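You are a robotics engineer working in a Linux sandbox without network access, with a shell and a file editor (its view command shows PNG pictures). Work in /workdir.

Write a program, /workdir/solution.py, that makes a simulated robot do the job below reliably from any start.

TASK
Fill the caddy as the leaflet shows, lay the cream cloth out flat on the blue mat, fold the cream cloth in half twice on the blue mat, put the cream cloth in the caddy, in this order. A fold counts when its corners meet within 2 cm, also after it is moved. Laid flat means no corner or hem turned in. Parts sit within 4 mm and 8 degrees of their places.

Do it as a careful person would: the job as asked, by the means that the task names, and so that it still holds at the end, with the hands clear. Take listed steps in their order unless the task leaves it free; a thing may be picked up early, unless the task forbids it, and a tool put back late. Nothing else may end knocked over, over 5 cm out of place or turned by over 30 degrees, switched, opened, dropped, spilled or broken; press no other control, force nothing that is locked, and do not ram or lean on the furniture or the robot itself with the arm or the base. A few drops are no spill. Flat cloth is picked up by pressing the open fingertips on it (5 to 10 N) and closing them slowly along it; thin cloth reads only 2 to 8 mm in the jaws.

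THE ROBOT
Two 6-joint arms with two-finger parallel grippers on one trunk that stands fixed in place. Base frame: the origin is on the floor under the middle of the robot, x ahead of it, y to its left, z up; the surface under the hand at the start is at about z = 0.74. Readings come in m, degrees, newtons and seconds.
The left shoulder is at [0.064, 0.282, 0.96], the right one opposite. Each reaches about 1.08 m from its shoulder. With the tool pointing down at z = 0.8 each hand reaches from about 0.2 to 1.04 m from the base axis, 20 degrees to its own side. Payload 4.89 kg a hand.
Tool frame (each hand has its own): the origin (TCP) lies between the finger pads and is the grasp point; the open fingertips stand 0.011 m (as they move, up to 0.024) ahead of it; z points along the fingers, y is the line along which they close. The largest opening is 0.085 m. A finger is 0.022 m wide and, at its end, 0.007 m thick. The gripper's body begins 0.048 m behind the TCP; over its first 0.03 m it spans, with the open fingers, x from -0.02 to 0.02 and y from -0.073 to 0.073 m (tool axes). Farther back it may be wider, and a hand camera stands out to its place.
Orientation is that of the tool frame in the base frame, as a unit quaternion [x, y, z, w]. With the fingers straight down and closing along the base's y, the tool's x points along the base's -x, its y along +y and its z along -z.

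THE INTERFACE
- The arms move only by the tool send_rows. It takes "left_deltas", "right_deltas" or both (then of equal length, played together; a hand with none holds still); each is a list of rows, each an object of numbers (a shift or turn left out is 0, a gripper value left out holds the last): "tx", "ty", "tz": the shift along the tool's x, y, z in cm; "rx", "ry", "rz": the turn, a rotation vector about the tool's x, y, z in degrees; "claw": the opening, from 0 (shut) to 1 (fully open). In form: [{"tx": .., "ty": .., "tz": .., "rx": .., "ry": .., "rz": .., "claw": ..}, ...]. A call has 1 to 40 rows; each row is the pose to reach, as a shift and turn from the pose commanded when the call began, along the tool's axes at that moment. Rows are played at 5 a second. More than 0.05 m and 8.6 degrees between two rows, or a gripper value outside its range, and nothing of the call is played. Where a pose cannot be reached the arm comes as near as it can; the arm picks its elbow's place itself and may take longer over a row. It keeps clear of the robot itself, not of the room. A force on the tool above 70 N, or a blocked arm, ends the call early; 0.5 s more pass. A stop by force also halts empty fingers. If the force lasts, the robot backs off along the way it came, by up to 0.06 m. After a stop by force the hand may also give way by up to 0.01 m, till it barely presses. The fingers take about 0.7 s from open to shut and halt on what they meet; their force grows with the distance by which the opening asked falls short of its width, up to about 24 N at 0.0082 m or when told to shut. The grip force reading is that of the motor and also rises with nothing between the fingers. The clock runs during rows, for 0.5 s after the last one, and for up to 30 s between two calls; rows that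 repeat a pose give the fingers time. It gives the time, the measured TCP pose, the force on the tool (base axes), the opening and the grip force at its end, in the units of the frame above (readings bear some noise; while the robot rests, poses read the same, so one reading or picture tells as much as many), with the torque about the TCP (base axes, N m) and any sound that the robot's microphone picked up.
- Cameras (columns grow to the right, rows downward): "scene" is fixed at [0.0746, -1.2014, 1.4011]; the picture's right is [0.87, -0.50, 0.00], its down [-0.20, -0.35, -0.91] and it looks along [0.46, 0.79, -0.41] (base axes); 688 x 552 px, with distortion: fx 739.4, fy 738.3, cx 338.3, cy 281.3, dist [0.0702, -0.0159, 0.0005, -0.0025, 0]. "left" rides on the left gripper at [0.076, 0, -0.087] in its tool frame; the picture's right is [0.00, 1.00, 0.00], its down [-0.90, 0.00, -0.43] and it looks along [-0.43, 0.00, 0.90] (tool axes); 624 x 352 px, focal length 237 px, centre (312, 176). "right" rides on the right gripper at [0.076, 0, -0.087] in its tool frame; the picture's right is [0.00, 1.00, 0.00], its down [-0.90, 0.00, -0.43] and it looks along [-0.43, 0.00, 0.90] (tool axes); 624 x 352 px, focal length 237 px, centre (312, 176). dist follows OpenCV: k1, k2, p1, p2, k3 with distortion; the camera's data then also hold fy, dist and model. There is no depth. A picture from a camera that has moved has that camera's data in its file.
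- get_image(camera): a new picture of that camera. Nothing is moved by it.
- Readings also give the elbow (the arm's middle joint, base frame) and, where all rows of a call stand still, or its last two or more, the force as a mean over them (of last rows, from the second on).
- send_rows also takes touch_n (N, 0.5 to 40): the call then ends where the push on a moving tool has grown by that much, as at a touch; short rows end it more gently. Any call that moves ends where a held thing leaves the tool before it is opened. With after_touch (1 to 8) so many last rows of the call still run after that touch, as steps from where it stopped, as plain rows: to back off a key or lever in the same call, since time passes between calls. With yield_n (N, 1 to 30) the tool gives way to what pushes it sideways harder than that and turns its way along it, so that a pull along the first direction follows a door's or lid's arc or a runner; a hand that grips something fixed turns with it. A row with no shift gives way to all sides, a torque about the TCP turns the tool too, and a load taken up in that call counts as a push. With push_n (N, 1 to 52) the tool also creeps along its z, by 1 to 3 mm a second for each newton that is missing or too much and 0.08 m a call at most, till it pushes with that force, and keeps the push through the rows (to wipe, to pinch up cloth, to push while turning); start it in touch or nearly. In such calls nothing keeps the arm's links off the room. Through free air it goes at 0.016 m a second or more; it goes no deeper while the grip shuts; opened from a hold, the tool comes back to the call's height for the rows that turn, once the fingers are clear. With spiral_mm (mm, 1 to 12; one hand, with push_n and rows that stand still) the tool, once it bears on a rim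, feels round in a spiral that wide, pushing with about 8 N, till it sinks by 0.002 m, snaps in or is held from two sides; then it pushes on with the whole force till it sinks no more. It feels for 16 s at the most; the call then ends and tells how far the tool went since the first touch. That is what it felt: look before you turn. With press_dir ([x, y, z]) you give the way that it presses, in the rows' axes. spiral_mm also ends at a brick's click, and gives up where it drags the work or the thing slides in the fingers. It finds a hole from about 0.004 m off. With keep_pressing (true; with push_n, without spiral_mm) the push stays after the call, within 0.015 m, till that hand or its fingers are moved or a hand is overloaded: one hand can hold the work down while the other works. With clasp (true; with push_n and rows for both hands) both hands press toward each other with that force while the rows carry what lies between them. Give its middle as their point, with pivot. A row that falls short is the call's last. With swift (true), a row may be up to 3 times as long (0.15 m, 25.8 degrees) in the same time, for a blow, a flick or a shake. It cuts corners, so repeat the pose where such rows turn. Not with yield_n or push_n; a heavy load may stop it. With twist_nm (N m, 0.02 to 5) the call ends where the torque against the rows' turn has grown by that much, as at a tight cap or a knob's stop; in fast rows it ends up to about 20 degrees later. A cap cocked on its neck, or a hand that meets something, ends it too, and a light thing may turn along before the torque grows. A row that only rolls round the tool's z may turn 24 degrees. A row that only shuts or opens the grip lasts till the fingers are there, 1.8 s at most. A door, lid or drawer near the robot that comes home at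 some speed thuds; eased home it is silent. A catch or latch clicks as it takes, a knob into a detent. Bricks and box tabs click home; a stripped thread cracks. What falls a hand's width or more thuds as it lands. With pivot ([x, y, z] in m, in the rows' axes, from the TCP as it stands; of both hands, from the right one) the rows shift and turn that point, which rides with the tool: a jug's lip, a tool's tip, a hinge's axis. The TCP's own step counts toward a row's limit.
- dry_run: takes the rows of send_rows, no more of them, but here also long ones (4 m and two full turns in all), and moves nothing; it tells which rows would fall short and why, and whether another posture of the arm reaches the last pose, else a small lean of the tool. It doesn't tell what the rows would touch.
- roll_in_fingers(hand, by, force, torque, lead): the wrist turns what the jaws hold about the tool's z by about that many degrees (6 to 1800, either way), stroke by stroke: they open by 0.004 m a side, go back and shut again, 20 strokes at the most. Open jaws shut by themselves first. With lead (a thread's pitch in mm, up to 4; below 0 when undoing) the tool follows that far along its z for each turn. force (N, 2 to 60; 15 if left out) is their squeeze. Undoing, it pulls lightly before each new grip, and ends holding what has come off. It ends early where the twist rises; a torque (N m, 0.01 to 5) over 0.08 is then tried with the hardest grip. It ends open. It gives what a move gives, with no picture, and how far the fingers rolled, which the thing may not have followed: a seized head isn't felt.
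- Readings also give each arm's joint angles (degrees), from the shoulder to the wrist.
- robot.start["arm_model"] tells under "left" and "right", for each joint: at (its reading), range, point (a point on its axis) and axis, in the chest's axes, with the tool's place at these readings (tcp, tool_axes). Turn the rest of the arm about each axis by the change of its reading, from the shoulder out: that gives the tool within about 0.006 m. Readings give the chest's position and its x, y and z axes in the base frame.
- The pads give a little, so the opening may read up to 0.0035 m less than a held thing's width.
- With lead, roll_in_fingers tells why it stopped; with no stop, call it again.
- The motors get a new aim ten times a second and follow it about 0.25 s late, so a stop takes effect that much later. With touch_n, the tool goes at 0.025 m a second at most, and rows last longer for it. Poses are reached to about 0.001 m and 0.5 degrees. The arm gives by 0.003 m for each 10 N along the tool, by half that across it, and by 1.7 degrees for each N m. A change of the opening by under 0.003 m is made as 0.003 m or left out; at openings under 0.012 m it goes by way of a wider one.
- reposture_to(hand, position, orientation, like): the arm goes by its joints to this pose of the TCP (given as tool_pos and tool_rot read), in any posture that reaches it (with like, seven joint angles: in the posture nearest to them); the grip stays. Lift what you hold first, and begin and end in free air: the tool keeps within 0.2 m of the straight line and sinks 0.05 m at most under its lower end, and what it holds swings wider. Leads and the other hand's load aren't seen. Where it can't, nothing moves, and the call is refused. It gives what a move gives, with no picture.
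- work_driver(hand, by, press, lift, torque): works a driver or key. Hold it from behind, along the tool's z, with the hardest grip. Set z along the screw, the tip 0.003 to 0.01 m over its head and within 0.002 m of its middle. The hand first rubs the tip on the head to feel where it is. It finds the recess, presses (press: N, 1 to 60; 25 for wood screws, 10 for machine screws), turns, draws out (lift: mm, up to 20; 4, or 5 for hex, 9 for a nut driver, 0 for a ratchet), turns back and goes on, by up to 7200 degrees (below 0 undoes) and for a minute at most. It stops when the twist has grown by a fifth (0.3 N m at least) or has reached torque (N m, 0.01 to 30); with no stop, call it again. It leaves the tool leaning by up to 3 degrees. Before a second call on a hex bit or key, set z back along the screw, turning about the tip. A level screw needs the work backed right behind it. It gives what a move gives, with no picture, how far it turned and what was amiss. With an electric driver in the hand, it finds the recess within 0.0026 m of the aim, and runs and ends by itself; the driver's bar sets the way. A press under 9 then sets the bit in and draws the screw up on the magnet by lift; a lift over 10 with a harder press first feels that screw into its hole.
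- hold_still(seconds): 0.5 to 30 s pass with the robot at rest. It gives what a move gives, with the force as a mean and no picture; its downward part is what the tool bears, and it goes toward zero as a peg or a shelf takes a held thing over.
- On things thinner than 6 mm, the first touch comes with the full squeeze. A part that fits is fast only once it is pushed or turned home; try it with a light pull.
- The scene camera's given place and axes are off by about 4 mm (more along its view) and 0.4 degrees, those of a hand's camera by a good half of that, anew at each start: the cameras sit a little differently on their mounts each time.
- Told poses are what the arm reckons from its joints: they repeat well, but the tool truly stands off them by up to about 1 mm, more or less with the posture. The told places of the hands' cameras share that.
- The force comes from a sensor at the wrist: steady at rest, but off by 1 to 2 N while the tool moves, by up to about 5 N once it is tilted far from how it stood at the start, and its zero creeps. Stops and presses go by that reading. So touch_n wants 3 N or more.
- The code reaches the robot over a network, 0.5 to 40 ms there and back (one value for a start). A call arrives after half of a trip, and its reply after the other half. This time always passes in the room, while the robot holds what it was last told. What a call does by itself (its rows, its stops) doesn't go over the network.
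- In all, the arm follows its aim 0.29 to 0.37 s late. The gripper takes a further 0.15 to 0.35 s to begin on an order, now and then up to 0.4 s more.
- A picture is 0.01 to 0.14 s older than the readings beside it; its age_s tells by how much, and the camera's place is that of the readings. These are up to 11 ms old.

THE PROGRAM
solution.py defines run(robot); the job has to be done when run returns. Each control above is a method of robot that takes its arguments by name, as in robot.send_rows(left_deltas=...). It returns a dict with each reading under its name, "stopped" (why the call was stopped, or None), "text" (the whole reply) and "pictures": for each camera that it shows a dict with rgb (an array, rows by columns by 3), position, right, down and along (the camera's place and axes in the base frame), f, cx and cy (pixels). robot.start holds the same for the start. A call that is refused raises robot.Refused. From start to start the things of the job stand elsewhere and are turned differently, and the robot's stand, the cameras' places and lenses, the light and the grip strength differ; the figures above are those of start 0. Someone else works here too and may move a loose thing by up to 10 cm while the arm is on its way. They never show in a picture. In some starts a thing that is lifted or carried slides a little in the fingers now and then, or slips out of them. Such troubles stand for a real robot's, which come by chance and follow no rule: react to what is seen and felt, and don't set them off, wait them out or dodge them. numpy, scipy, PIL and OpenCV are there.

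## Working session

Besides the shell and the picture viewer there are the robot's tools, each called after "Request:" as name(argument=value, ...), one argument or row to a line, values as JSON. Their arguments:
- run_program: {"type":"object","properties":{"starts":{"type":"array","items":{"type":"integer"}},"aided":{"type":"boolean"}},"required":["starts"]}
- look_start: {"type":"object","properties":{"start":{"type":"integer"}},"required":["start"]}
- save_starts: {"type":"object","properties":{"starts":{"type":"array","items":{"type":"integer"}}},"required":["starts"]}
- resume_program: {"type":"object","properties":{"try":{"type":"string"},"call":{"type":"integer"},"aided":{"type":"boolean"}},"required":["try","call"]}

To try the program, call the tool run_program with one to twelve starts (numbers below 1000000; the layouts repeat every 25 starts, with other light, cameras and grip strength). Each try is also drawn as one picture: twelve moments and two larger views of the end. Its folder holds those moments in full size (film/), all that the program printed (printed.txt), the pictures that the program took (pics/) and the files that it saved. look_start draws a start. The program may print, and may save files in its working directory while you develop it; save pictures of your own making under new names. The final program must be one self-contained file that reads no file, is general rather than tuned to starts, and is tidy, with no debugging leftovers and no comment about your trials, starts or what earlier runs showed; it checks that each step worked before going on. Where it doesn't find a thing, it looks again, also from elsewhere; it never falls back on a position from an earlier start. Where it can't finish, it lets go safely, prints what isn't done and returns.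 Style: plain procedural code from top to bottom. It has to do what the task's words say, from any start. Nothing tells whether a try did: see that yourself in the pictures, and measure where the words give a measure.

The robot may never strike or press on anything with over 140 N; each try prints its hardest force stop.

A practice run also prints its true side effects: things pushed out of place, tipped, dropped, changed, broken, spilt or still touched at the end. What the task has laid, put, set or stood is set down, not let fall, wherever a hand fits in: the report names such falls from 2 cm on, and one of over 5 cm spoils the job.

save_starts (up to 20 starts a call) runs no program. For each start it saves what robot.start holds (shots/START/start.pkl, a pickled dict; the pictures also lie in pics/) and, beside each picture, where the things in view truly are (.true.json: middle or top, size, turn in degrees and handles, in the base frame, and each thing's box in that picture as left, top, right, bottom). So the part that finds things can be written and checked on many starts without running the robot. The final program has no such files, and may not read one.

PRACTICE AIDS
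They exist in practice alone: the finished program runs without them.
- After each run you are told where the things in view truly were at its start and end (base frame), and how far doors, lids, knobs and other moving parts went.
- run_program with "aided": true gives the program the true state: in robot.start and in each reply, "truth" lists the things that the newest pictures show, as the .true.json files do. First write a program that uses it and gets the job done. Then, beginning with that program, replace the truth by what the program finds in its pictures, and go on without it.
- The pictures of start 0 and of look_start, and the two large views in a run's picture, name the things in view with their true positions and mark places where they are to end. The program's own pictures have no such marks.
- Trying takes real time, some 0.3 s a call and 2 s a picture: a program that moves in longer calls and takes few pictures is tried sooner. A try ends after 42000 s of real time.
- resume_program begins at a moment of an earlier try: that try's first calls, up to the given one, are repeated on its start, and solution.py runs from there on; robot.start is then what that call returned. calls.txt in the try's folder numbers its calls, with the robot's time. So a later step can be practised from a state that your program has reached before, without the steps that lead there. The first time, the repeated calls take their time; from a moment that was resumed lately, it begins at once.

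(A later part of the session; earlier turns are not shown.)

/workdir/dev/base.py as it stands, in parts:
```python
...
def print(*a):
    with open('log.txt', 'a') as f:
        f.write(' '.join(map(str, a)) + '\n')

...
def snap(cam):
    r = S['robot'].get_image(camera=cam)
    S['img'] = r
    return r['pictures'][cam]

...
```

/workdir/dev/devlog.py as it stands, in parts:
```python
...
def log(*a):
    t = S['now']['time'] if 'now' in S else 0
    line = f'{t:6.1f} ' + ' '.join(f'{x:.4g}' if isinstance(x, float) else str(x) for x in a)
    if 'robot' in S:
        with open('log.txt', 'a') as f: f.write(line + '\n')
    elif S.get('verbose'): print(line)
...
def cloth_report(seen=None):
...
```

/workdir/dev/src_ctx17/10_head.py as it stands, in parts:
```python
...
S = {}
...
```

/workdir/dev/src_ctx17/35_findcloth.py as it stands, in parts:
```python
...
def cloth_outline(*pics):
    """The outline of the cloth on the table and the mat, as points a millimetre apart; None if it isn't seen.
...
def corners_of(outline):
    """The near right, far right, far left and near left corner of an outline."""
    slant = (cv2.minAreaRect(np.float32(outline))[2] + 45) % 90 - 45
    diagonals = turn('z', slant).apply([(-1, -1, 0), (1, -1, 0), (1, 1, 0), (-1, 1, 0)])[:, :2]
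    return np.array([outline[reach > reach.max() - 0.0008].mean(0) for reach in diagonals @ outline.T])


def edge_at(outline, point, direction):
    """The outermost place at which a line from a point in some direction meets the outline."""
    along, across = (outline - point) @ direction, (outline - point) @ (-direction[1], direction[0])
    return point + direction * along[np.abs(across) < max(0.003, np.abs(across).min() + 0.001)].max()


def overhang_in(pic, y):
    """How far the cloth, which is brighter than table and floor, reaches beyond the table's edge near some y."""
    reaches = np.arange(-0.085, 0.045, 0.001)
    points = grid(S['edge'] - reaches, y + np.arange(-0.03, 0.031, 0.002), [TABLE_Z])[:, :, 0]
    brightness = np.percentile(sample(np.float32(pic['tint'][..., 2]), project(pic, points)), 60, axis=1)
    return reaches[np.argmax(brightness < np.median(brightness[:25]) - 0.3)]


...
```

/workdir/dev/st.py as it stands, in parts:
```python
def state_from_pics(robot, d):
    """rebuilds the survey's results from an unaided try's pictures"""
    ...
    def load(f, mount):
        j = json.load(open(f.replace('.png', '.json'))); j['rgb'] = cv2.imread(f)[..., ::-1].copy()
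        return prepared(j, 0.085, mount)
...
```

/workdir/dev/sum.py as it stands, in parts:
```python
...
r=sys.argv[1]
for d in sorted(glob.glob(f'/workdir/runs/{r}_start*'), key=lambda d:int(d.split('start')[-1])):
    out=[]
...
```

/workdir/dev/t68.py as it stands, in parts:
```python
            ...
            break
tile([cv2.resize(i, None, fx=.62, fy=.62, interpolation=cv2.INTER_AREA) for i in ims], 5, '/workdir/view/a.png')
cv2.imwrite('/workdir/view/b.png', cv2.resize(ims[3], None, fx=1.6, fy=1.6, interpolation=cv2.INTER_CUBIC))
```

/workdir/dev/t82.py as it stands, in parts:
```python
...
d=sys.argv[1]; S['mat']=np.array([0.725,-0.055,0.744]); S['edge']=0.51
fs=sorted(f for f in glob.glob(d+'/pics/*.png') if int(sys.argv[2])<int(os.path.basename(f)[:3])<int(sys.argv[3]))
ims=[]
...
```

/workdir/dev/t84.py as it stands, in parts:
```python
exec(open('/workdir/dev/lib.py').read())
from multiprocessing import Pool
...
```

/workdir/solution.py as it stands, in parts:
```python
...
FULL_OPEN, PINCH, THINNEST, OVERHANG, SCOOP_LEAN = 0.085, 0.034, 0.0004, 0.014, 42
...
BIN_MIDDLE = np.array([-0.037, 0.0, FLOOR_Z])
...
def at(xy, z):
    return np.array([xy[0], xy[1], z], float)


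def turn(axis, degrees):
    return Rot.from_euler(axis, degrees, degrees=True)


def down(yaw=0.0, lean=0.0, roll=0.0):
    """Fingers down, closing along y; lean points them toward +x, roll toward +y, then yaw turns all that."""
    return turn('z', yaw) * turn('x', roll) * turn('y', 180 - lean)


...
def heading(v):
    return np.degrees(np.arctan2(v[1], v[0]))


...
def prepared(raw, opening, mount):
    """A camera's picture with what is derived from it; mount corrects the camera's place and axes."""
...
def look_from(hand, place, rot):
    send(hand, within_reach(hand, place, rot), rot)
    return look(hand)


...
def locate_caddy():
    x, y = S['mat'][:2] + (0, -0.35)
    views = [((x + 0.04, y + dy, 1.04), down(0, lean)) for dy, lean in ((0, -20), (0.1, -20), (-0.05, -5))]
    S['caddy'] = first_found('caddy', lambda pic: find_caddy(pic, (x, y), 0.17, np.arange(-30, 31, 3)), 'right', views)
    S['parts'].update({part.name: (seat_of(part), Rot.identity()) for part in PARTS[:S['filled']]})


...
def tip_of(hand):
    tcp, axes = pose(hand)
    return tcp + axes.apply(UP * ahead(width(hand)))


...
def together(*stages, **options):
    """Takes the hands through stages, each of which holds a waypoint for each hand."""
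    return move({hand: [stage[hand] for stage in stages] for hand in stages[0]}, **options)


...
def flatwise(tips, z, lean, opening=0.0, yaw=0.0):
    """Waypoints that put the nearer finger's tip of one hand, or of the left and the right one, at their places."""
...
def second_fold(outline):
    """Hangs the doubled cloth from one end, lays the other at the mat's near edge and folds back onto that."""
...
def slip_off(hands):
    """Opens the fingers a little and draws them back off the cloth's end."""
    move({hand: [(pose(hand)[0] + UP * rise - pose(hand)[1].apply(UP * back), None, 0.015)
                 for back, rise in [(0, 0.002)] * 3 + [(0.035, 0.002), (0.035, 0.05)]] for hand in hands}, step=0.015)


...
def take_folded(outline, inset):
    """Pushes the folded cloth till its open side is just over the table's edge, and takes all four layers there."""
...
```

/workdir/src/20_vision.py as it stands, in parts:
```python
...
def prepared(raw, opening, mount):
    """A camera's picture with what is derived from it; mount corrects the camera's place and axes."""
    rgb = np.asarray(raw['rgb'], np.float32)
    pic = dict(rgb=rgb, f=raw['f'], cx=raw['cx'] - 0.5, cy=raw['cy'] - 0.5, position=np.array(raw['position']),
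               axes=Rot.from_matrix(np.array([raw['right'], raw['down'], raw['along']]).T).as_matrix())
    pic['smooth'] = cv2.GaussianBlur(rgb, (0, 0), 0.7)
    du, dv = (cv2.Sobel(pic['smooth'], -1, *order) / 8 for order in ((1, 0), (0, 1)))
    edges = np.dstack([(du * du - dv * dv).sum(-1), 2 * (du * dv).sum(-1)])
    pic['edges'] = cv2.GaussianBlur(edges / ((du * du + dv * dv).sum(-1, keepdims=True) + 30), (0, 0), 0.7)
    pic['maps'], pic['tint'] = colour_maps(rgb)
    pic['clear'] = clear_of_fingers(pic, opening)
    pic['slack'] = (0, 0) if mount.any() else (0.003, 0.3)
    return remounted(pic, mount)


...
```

```bash
cd /workdir && cat > dev/t80.py <<'E'
# overhang readings of final-build tries, from their pictures
exec(open('/workdir/dev/lib.py').read()); exec(open('/workdir/dev/st.py').read())
ims = []
for d in sorted(sum([glob.glob(f'/workdir/runs/{r}_start*') for r in sys.argv[1:]], [])):
    S['verbose'] = False
    try:
        state_from_pics(None, os.path.basename(d))
    except Exception as e:
        print(d, 'no state', repr(e)); continue
    S['verbose'] = False
    fs = sorted(glob.glob(d + '/pics/*.png'))
    last_left = max(i for i, f in enumerate(fs) if 'left' in f)
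    out = []
    for f in fs[last_left + 2:-1]:
        p = load(f, mount=S['mount']['right'])
        if abs(p['position'][0] - S['edge'] - 0.01) > 0.03: continue
        o = cloth_outline(p); c = corners_of(o); y = c[0, 1] + 0.025
        crease = edge_at(o, np.array([c.mean(0)[0], y]), np.array([1.0, 0]))[0] - S['edge']
        crease2 = edge_at(o, np.array([c.mean(0)[0], y + 0.11]), np.array([1.0, 0]))[0] - S['edge']
        out.append('oh %4.0f (%3.0f) crease %4.0f %4.0f' % (1e3 * overhang_in(p, y), 1e3 * overhang_in(p, y + 0.11), 1e3 * crease, 1e3 * crease2))
    print(d[-12:], ' | '.join(out), flush=True)
E
python3 dev/t80.py 116 117 2>&1 | grep start
```

```text
116_start526 oh   23 ( 20) crease  117  107
116_start527 oh    4 (  2) crease  135  109 | oh   21 ( 17) crease  116  108
116_start528 oh    6 (  1) crease  133  105 | oh   21 ( 17) crease  115  104
116_start529 oh   22 ( 22) crease  115  100
116_start530 oh    5 ( 13) crease  137  103 | oh   20 ( 20) crease  118  104
116_start531 oh   10 (  6) crease  132  105 | oh   21 ( 18) crease  120  106
116_start532 oh    7 (  2) crease  131  104 | oh   21 ( 19) crease  116  104
116_start534 oh    4 ( 16) crease  137  104 | oh   20 ( 19) crease  116  102
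116_start536 oh    7 ( 18) crease  136  107 | oh   21 ( 21) crease  120  107
116_start537 oh   23 ( 21) crease  118  105
116_start552 oh    2 ( -6) crease  137  103 | oh   22 ( 14) crease  116  103
116_start553 oh    7 (-15) crease  137  106 | oh   23 ( -1) crease  119  105
117_start560 oh   11 ( 21) crease  130  106 | oh   18 ( 19) crease  120  108
117_start563 oh    8 (  0) crease  138  104 | oh   22 ( 15) crease  124  105
117_start564 oh    4 (  1) crease  136  105 | oh   22 ( 18) crease  115  105
117_start565 oh   22 ( 23) crease  118  101
117_start566 oh    4 (  8) crease  138  103 | oh   20 ( 18) crease  116  103
117_start567 oh    7 (  4) crease  132  103 | oh   21 ( 19) crease  115  103
117_start568 oh   21 ( 21) crease  119  100
117_start569 oh    7 ( 18) crease  136  103 | oh   19 ( 21) crease  121  103
117_start570 oh   23 ( 17) crease  119  106
117_start571 oh    7 ( 15) crease  134  104 | oh   21 ( 20) crease  118  104
117_start572 oh   18 ( 16) crease  120  103
117_start573 oh    0 ( 11) crease  143  105 | oh   22 ( 20) crease  117  105
```

```bash
cd /workdir && python3 - <<'E'
import cv2, numpy as np
p='runs/117_start573/pics/'
def crop(f,l,t,w=170,h=150,k=2.7):
    im=cv2.imread(p+f)[t:t+h,l:l+w]; im=cv2.resize(im,None,fx=k,fy=k,interpolation=cv2.INTER_CUBIC)
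    im=np.uint8(np.clip((im/255.)**1.6*330,0,255)); cv2.putText(im,f,(4,16),0,.5,(0,255,0)); return im
ims=[crop('226_left.png',200,110,255,225,1.8),crop('227_right.png',200,90,255,225,1.8),crop('236_right.png',160,50,340,300,1.35),crop('240_left.png',225,125),crop('241_right.png',240,120),crop('244_right.png',454,10),crop('250_right.png',180,120),crop('257_right.png',200,120),crop('268_right.png',205,70,226,200,2.03)]
T=np.zeros((3*407,3*460,3),np.uint8)
for i,m in enumerate(ims): T[i//3*407:i//3*407+m.shape[0],i%3*460:i%3*460+m.shape[1]]=m
cv2.imwrite('view/a.png',T)
E
sed -n 170,205p runs/117_start573/calls.txt | tr '\n' ';'
```

```text
170 338.5 s send_rows;171 339.4 s send_rows;172 343.1 s send_rows;173 343.1 s get_image;174 343.2 s get_image;175 346.6 s send_rows;176 348.2 s send_rows;177 349.3 s send_rows;178 350.2 s send_rows;179 352.3 s send_rows;180 353.6 s send_rows;181 356.0 s send_rows;182 357.3 s send_rows;183 359.2 s send_rows;184 361.7 s send_rows;185 366.2 s send_rows;186 367.9 s send_rows;187 369.6 s send_rows;188 374.5 s send_rows;189 374.6 s get_image;190 374.7 s get_image;191 377.6 s send_rows;192 379.1 s send_rows;193 382.4 s send_rows;194 383.7 s send_rows;195 387.4 s send_rows;196 392.0 s send_rows;197 395.7 s send_rows;198 395.8 s get_image;199 397.8 s send_rows;200 400.5 s send_rows;201 404.8 s send_rows;202 404.9 s get_image;203 405.0 s get_image;204 409.1 s send_rows;205 409.2 s get_image;
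```

View /workdir/view/a.png

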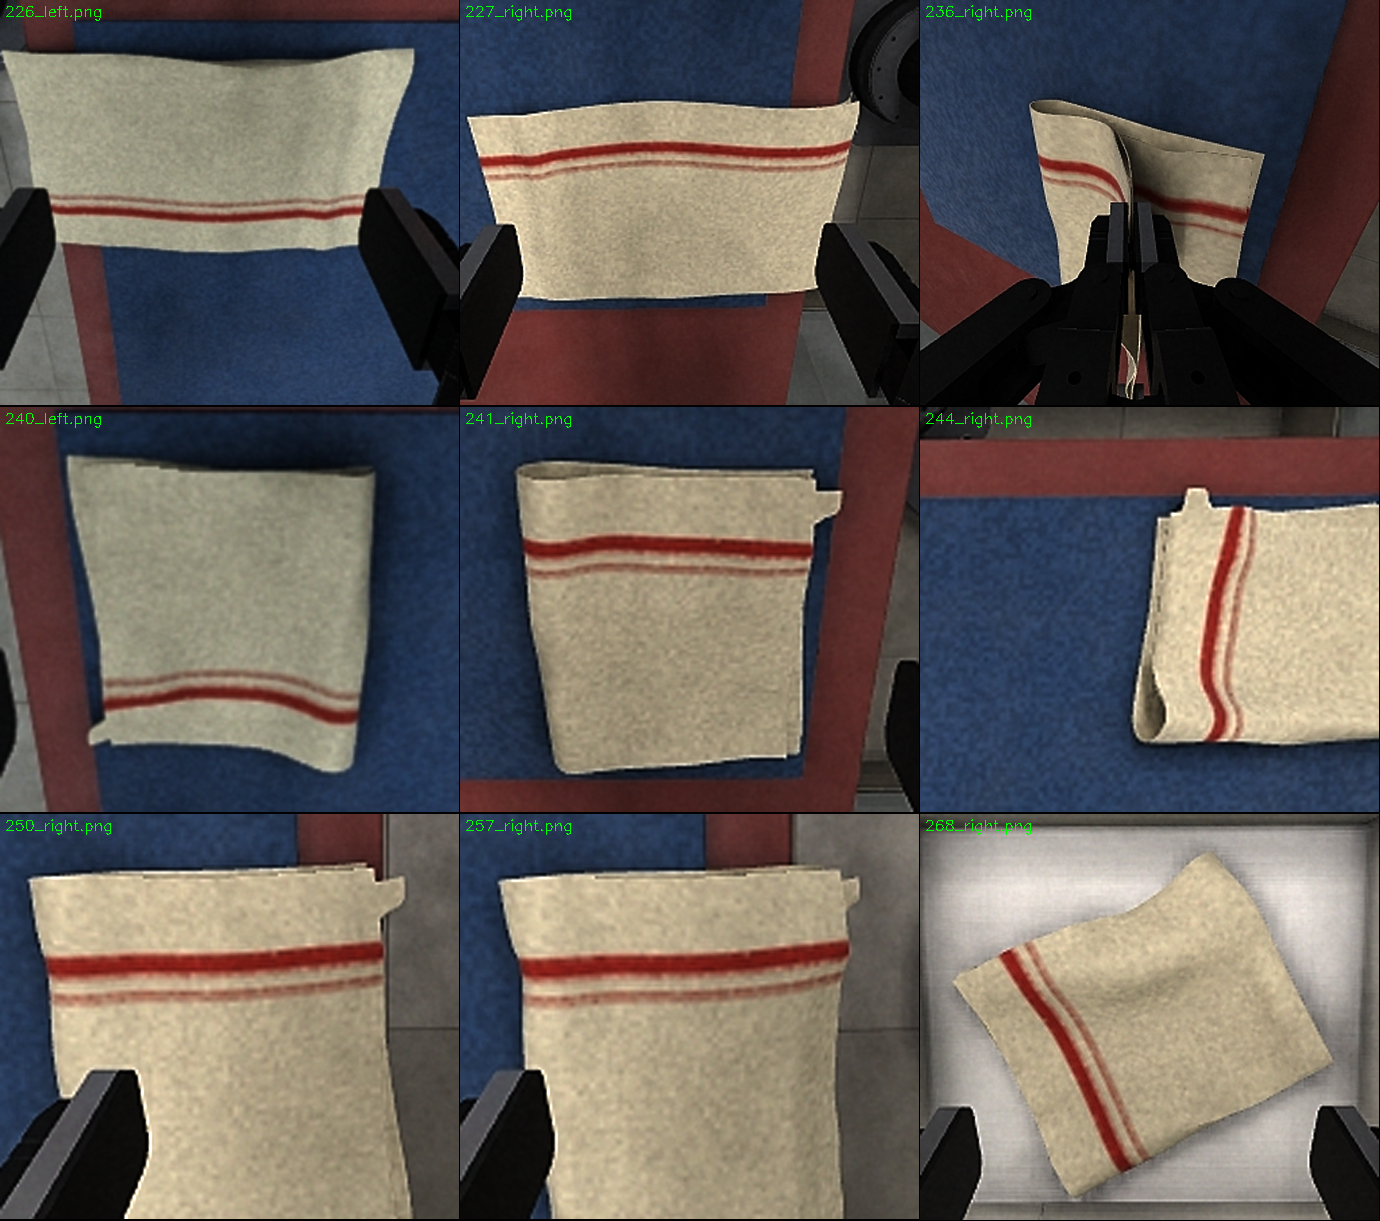

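```bash
cd /workdir && cat dev/devlog.py; cat dev/build.py; cat dev/s5.py; cat dev/g.sh; cat src/90_run.py
```

```text
import os, time
np.set_printoptions(precision=4, suppress=True, linewidth=200)
_NAMES = {'starch bottle': 'blue starch bottle', 'stain stick': 'yellow stain stick', 'clothes brush': 'round clothes brush', 'lint roll': 'green lint roll', 'stopper': 'orange stopper'}
def log(*a):
    t = S['now']['time'] if 'now' in S else 0
    line = f'{t:6.1f} ' + ' '.join(f'{x:.4g}' if isinstance(x, float) else str(x) for x in a)
    if 'robot' in S:
        with open('log.txt', 'a') as f: f.write(line + '\n')
    elif S.get('verbose'): print(line)
def truth_of(part, place, rot):
    name = _NAMES[part.name] if part else 'caddy'
    T = [t for t in S.get('truth') or [] if t['name'] == name and 'centre' in t]
    if not T: return ''
    c = middle_of(part, place, rot) if part else place + UP * 0.032
    return f"| err {np.round((c - T[0]['centre']) * 1000, 1)} tilt {T[0]['tilt']}"
def true_cloth():
    T = [t for t in S.get('truth') or S['now'].get('truth') or [] if t['name'] == 'cream cloth']
    return T[0] if T else None
def variant():
    return int(os.getcwd().split('start')[-1]) // 25
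def dump(hand, reply):
    import pickle, inspect
    S['truth'] = reply.get('truth')
    S['n'] = S.get('n', 0) + 1
    d = {k: v for k, v in S.items() if k not in ('robot', 'now', 'held')}
    d['now'] = {k: v for k, v in S['now'].items() if k not in ('pictures', 'arm_model')}
    if 'held' in S: d['held'] = (S['held'][0], S['held'][1].name, *S['held'][2:])
    who = [f.function for f in inspect.stack()[2:5] if f.function != 'look_from'][0]
    pickle.dump((hand, dict(reply['pictures'][hand]), d), open(f"d{S['n']:03d}_{who}.pkl", 'wb'))
def restore(robot, f):
    import pickle, glob
    d = pickle.load(open(sorted(glob.glob('/workdir/runs/' + f))[-1], 'rb'))[2]
    S.clear(); S.update(d); S.update(robot=robot, now=robot.start)
    if 'held' in S: S['held'] = (S['held'][0], {p.name: p for p in PARTS}[S['held'][1]], *S['held'][2:])
def cloth_truth():
    T = [t for t in (S['now'].get('truth') or []) if t['name'] == 'cream cloth']
    T = T or [t for t in (S.get('truth') or []) if t['name'] == 'cream cloth']
    return T[0] if T else None
def cloth_report(seen=None):
    t = cloth_truth()
    if t is None: return ''
    C = np.array(t['own_corners'])[[1, 2, 3, 0]]
    s = f"true {np.round((C - S['mat']) * 1000).astype(int).tolist()} open {t['lies_open']} top {t['top_z']}"
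    D = np.linalg.norm(C[:, None] - C[None], axis=-1) * 1000
    if D.max() < 120:
        return f"at {np.round((C.mean(0) - S['mat']) * 1000).astype(int).tolist()} {np.round((C - C.mean(0)) * 1000).astype(int).tolist()} top {t['top_z']} SPREAD {D.max():.0f}"
    elif D[1, 2] < 100: s += f" B-T near {np.round((C[3] - C[0]) * 1000)} far {np.round((C[2] - C[1])[:2] * 1000)}"
    elif D[0, 1] < 150: s += f" PAIRS {np.round((C[0] - C[1])[:2] * 1000)} {np.round((C[3] - C[2])[:2] * 1000)}"
    else: s += f" sides {D[0,1]:.0f} {D[1,2]:.0f} {D[2,3]:.0f} {D[3,0]:.0f}"
    if seen is not None: s += f" seen-true {np.round((seen - C[:, :2]) * 1000).astype(int).tolist()}"
    return s
def quick_start(robot):
    """skips the parts: mat, caddy from the truth, cameras calibrated on the mat"""
    S.clear()
    S.update(robot=robot, now=robot.start, mount={hand: np.zeros(6) for hand in HANDS}, parts={}, filled=0)
    S['mat'] = np.array([t for t in robot.start['truth'] if t['name'] == 'blue mat'][0]['top'])
    S['caddy'] = at(S['mat'][:2] + (-0.015, -0.37), TABLE_Z), Rot.identity()
    for hand, side in HANDS.items():
        calibrate(hand, mat_outline, S['mat'], Rot.identity(), (0.0003, 0.0003, 0, 0, 0, 0),
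              [((0, 0.05 * side, 0.24), down(0, -20)), ((0, 0.02 * side, 0.19), down(-90 * side, -10)), ((0, 0.02 * side, 0.19), down(-45 * side, 5))])
    locate_edge()
def spread_true():
    C = np.array(cloth_truth()['own_corners'])
    return np.linalg.norm(C[:, None] - C[None], axis=-1).max()
def from_truth(robot, mat):
    """state for resuming an unaided try"""
    S.clear()
    S.update(robot=robot, now=robot.start, mount={hand: np.zeros(6) for hand in HANDS}, parts={}, filled=5, done=3)
    S['mat'] = at(mat, MAT_Z); S['edge'] = mat[0] - 0.215
    S['caddy'] = at(S['mat'][:2] + (-0.015, -0.37), TABLE_Z), Rot.identity()
    S['parts'].update({part.name: (seat_of(part), Rot.identity()) for part in PARTS})
    S['leaflet'] = at(S['mat'][:2] + (0.27, 0), TABLE_Z), Rot.identity()
def snap(name, hand='left'):
    r = S['robot'].get_image(camera=hand)
    S['truth'] = r.get('truth')
    cv2.imwrite(f'snap_{name}.png', np.asarray(r['pictures'][hand]['rgb'])[..., ::-1])
    log('snap', name, cloth_report())
"""build.py dev [extra files replacing 90_run] | build.py final"""
import glob, sys, re, ast
files = sorted(glob.glob('/workdir/src/*.py'))
if sys.argv[1] == 'dev':
    s = ''.join(open(f).read() for f in files + ['/workdir/dev/devlog.py'] + sys.argv[2:])
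else:
    s = ''.join(open(f).read() for f in files)
    drop = set()
    for n in ast.walk(ast.parse(s)):
        if isinstance(n, ast.Expr) and isinstance(n.value, ast.Call) and getattr(n.value.func, 'id', '') == 'log':
            drop |= set(range(n.lineno, n.end_lineno + 1))
    s = ''.join(l for k, l in enumerate(s.splitlines(True), 1) if k not in drop and '# DEV' not in l)
compile(s, 'solution.py', 'exec')
open('/workdir/solution.py', 'w').write(s)
print(len(s.splitlines()), 'lines')
def run(robot):
    from_truth(robot, MAT)
    inset = 0.025
    grip = np.array([S['edge'] + 0.001, tip_of('right')[1]])
    place, rot = S['caddy']
    goal, inward = place + rot.apply(BIN_MIDDLE + (0.08 - inset, 0, 0)), 90
    pivot = np.array([0.085, 0.1 - inset, 0])
    k = 0
    together(*[flatwise({'right': at(grip, 0) + pivot - turn('z', yaw).apply(pivot) - (0, yaw * 0.0005, 0)}, 0.755, SCOOP_LEAN - yaw / 10, 0, yaw) for yaw in range(0, SWING + 1, 10)], step=0.015)
    before = rot.inv().apply(tip_of('right') - goal)[1] - 0.02
    for x, y, z, yaw, lean in WAY:
        if y < before:
            together(flatwise({'right': goal + rot.apply((x, y, 0))}, z, lean, 0, inward + yaw), step=0.015)
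            k += 1
            if y < 0.15: snap(f'{k:02d}', 'scene')
    slip_off(['right'])
    pic = look_from('right', place + rot.apply(BIN_MIDDLE + (0.02, 0, 0.17)), down(0, -20))
    snap('r', 'right')
    log('  END', cloth_report())
#!/bin/bash
# g.sh RUN regex [starts]: compact log lines
r=$1; re=$2; shift 2
for d in runs/${r}_start*; do s=${d##*start}; [ $# -gt 0 ] && ! [[ " $* " == *" $s "* ]] && continue
echo "== $s"; grep -E "$re" $d/log.txt | sed -E 's/array\(([^)]*)\)/\1/g; s/np.float64\(([^)]*)\)/\1/g; s/, /,/g; s/ +/ /g; s/ open [0-9.]+//; s/top 0\./top /; s/\[ /[/g; s/\. / /g; s/\.\]/]/g; s/ seen-true.*//' | cut -c1-${W:-200}; done


# ---------------------------------------------------------------- the job

def run(robot):
    S.clear()
    S.update(robot=robot, now=robot.start, mount={hand: np.zeros(6) for hand in HANDS}, parts={}, filled=0, done=0)
    try:
        survey()
        fill_caddy()
        fold_and_stow()
    except Exception as trouble:
        import traceback; log('GAVE UP', traceback.format_exc())  # DEV
        print('Stopped:', trouble)
    try:
        free_hands()
    except Trouble as trouble:
        print('The hands could not be lifted clear:', trouble)
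    left = [f'put the {part.name} in the caddy' for part in PARTS[S['filled']:]] + CLOTH_STEPS[S['done']:]
    print('Not done: ' + '; '.join(left) if left else 'Done.')
```

```bash
cd /workdir && cat > dev/c9.py <<'E'

def run(robot):
    import glob, json
    d = '117_start573'
    state_from_pics(robot, d)
    def load(f, hand):
        j = json.load(open(f.replace('.png', '.json'))); j['rgb'] = cv2.imread(f)[..., ::-1].copy()
        return prepared(j, 0.085, S['mount'][hand])
    outline = cloth_outline(load(f'/workdir/runs/{d}/pics/226_left.png', 'left'), load(f'/workdir/runs/{d}/pics/227_right.png', 'right'))
    S['cloth'] = outline
    log('start', cloth_report())
    outline = second_fold(outline)
    locate_caddy()
    inset = 0.025
    grip = take_folded(outline, inset)
    snap('0scooped', 'scene')
    place, rot = S['caddy']
    middle, pivot = place + rot.apply(BIN_MIDDLE), np.array([0.085, 0.1 - inset, 0])
    together(*[flatwise({'right': at(grip, 0) + pivot - turn('z', yaw).apply(pivot) - (0, yaw * 0.0005, 0)},
                        0.755, SCOOP_LEAN - yaw / 10, 0, yaw) for yaw in range(0, 41, 10)], step=0.015)
    snap('1turned', 'scene'); snap('1turned_r', 'right')
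    before = rot.inv().apply(tip_of('right') - middle)[1] - 0.02
    way = ((-0.005, 0.28, 0.755, 38, 40), (0, 0.22, 0.775, 38, 40), (0.005, 0.17, 0.795, 38, 40),
           (0.01, 0.09, 0.795, 38, 40), (0.01, 0.04, 0.785, 36, 38), (0.01, -0.01, 0.772, 35, 33),
           (0.005, -0.045, 0.76, 35, 26), (0.001, -0.068, 0.753, 35, 22))
    together(*[flatwise({'right': middle + rot.apply((x, y, 0))}, z, lean, 0, yaw + heading(rot.apply((1, 0, 0))))
               for x, y, z, lean, yaw in way if y < before], step=0.015)
    snap('2laid', 'scene')
    slip_off(['right'])
    pic = look_from('right', place + rot.apply(BIN_MIDDLE + (0.02, 0, 0.17)), down(0, -20))
    log('  END', cloth_report())
E
python3 dev/build.py dev dev/st.py dev/c9.py
```

```text
1767 lines
```

Request:
resume_program(
  try="117_start573",
  call=190,
  aided=true,
)

```text
start 573: the program ran to its end; ended at 473 s after 40 calls; force stops 0; side effects: none; picture: runs/118_start573/film.png
truly, at the start (base frame, m): blue starch bottle middle [0.879, 0.109, 0.803], turned -104.0 degrees; yellow stain stick middle [0.759, 0.112, 0.786], turned -170.0 degrees; round clothes brush middle [0.841, 0.229, 0.793], turned -68.0 degrees; green lint roll middle [0.761, 0.268, 0.79], turned -176.0 degrees; orange stopper middle [0.775, 0.203, 0.752], turned -92.0 degrees; cream cloth middle [0.564, 0.19, 0.738], its own corners [[0.446, 0.36, 0.695], [0.443, 0.02, 0.711], [0.706, 0.024, 0.745], [0.69, 0.365, 0.741]], 95% lying open; blue mat top [0.675, -0.155, 0.744], turned -90.0 degrees; caddy top [0.623, -0.525, 0.744], turned -90.0 degrees; caddy middle [0.66, -0.525, 0.772], turned -90.0 degrees
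truly, at the end (base frame, m): blue starch bottle middle [0.768, -0.431, 0.808], turned -60.0 degrees; yellow stain stick middle [0.768, -0.491, 0.791], turned -120.0 degrees; round clothes brush middle [0.768, -0.552, 0.798], turned -24.0 degrees; green lint roll middle [0.771, -0.616, 0.795], turned -126.0 degrees; orange stopper middle [0.771, -0.616, 0.843], turned -47.0 degrees; cream cloth middle [0.627, -0.518, 0.748], its own corners [[0.604, -0.626, 0.756], [0.615, -0.62, 0.757], [0.619, -0.617, 0.753], [0.618, -0.617, 0.754]], 27% lying open; blue mat top [0.675, -0.155, 0.744], turned -90.0 degrees; caddy top [0.623, -0.525, 0.744], turned -90.0 degrees; caddy middle [0.66, -0.525, 0.772], turned -90.0 degrees; leaflet middle [0.978, -0.303, 0.873], turned -100.0 degrees
```

```bash
cd /workdir && cp dev/final_116.py solution.py; dev/g.sh 118 '.'; ls runs/118_start573 runs/118_start573/pics | grep png | tr '\n' ' '
```

```text
== 573
 374.7 start true [[-230,20,-9],[48,23,1],[39,23,1],[-231,18,-25]] top 758 B-T near [-1 -2 -16] far [-9 0]
 386.0 scooped true [[-223,27,27],[45,21,1],[36,21,1],[-226,22,29]] top 773 B-T near [-3 -5 2] far [-9 0]
 386.0 hold? [(0.0019,25.7),(0.0022,26.4)]
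 389.7 hang true [[-180,26,310],[-169,13,31],[-174,12,45],[-181,21,315]] top 1.059 B-T near [-1 -5 5] far [-5 -1]
 398.1 end [-0.1576 0.014 ] 2.862 at [-148,19,40] [[9,8,37],[-10,-6,-39],[-5,-4,-38],[6,2,40]] top 824 SPREAD 81
 400.2 placed at [-153,17,15] [[4,5,13],[-4,-4,-14],[1,-2,-13],[1,0,15]] top 774 SPREAD 30
 407.2 cloth 0.024 at [-162,15,4] [[1,3,3],[4,-2,-3],[7,-1,-2],[-12,0,3]] top 762 SPREAD 20
 420.6 pushed 0.06 [1.6 -1.8 -0.2] at [-215,12,-3] [[1,2,2],[6,-2,0],[8,-1,1],[-14,0,-2]] top 77 SPREAD 21
 426.7 overhang 0.01 at [-215,12,-3] [[1,2,2],[6,-2,0],[8,-1,1],[-14,0,-2]] top 761 SPREAD 21
 436.0 pushed 0.0705 [1 -1.5 -0.1] at [-227,11,-5] [[0,2,2],[5,-2,1],[7,-1,2],[-13,0,-6]] top 769 SPREAD 22
 442.1 overhang 0.019 at [-227,11,-5] [[-1,2,2],[6,-2,0],[8,-1,2],[-13,0,-6]] top 76 SPREAD 22
 454.6 scooped at [-222,15,16] [[-1,3,4],[4,-5,-7],[5,-2,-5],[-7,4,10]] top 77 SPREAD 22
 454.6 hold? [(0.0037,26.2)]
 454.6 snap 0scooped at [-222,15,16] [[-1,3,4],[4,-5,-7],[5,-2,-5],[-7,4,10]] top 77 SPREAD 22
 457.2 snap 1turned at [-141,-45,22] [[-3,3,4],[4,-2,-10],[6,2,-6],[-6,-2,11]] top 777 SPREAD 23
 457.2 snap 1turned_r at [-141,-45,22] [[-3,3,4],[4,-2,-10],[6,2,-6],[-6,-2,11]] top 777 SPREAD 23
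 465.2 snap 2laid at [-54,-460,22] [[-1,3,5],[-1,-3,-11],[7,-1,-5],[-6,0,12]] top 778 SPREAD 24
 472.6 END at [-60,-466,11] [[1,0,2],[5,3,-2],[4,3,-1],[-10,-6,1]] top 766 SPREAD 18
film.png snap_0scooped.png snap_1turned.png snap_1turned_r.png snap_2laid.png 228_right.png 237_right.png 241_left.png 242_right.png 245_right.png 251_right.png 258_right.png 263_scene.png 265_scene.png 266_right.png 268_scene.png 271_right.png 
```

```bash
cd /workdir && cmp solution.py dev/final_116.py && echo same
```

```text
same
```

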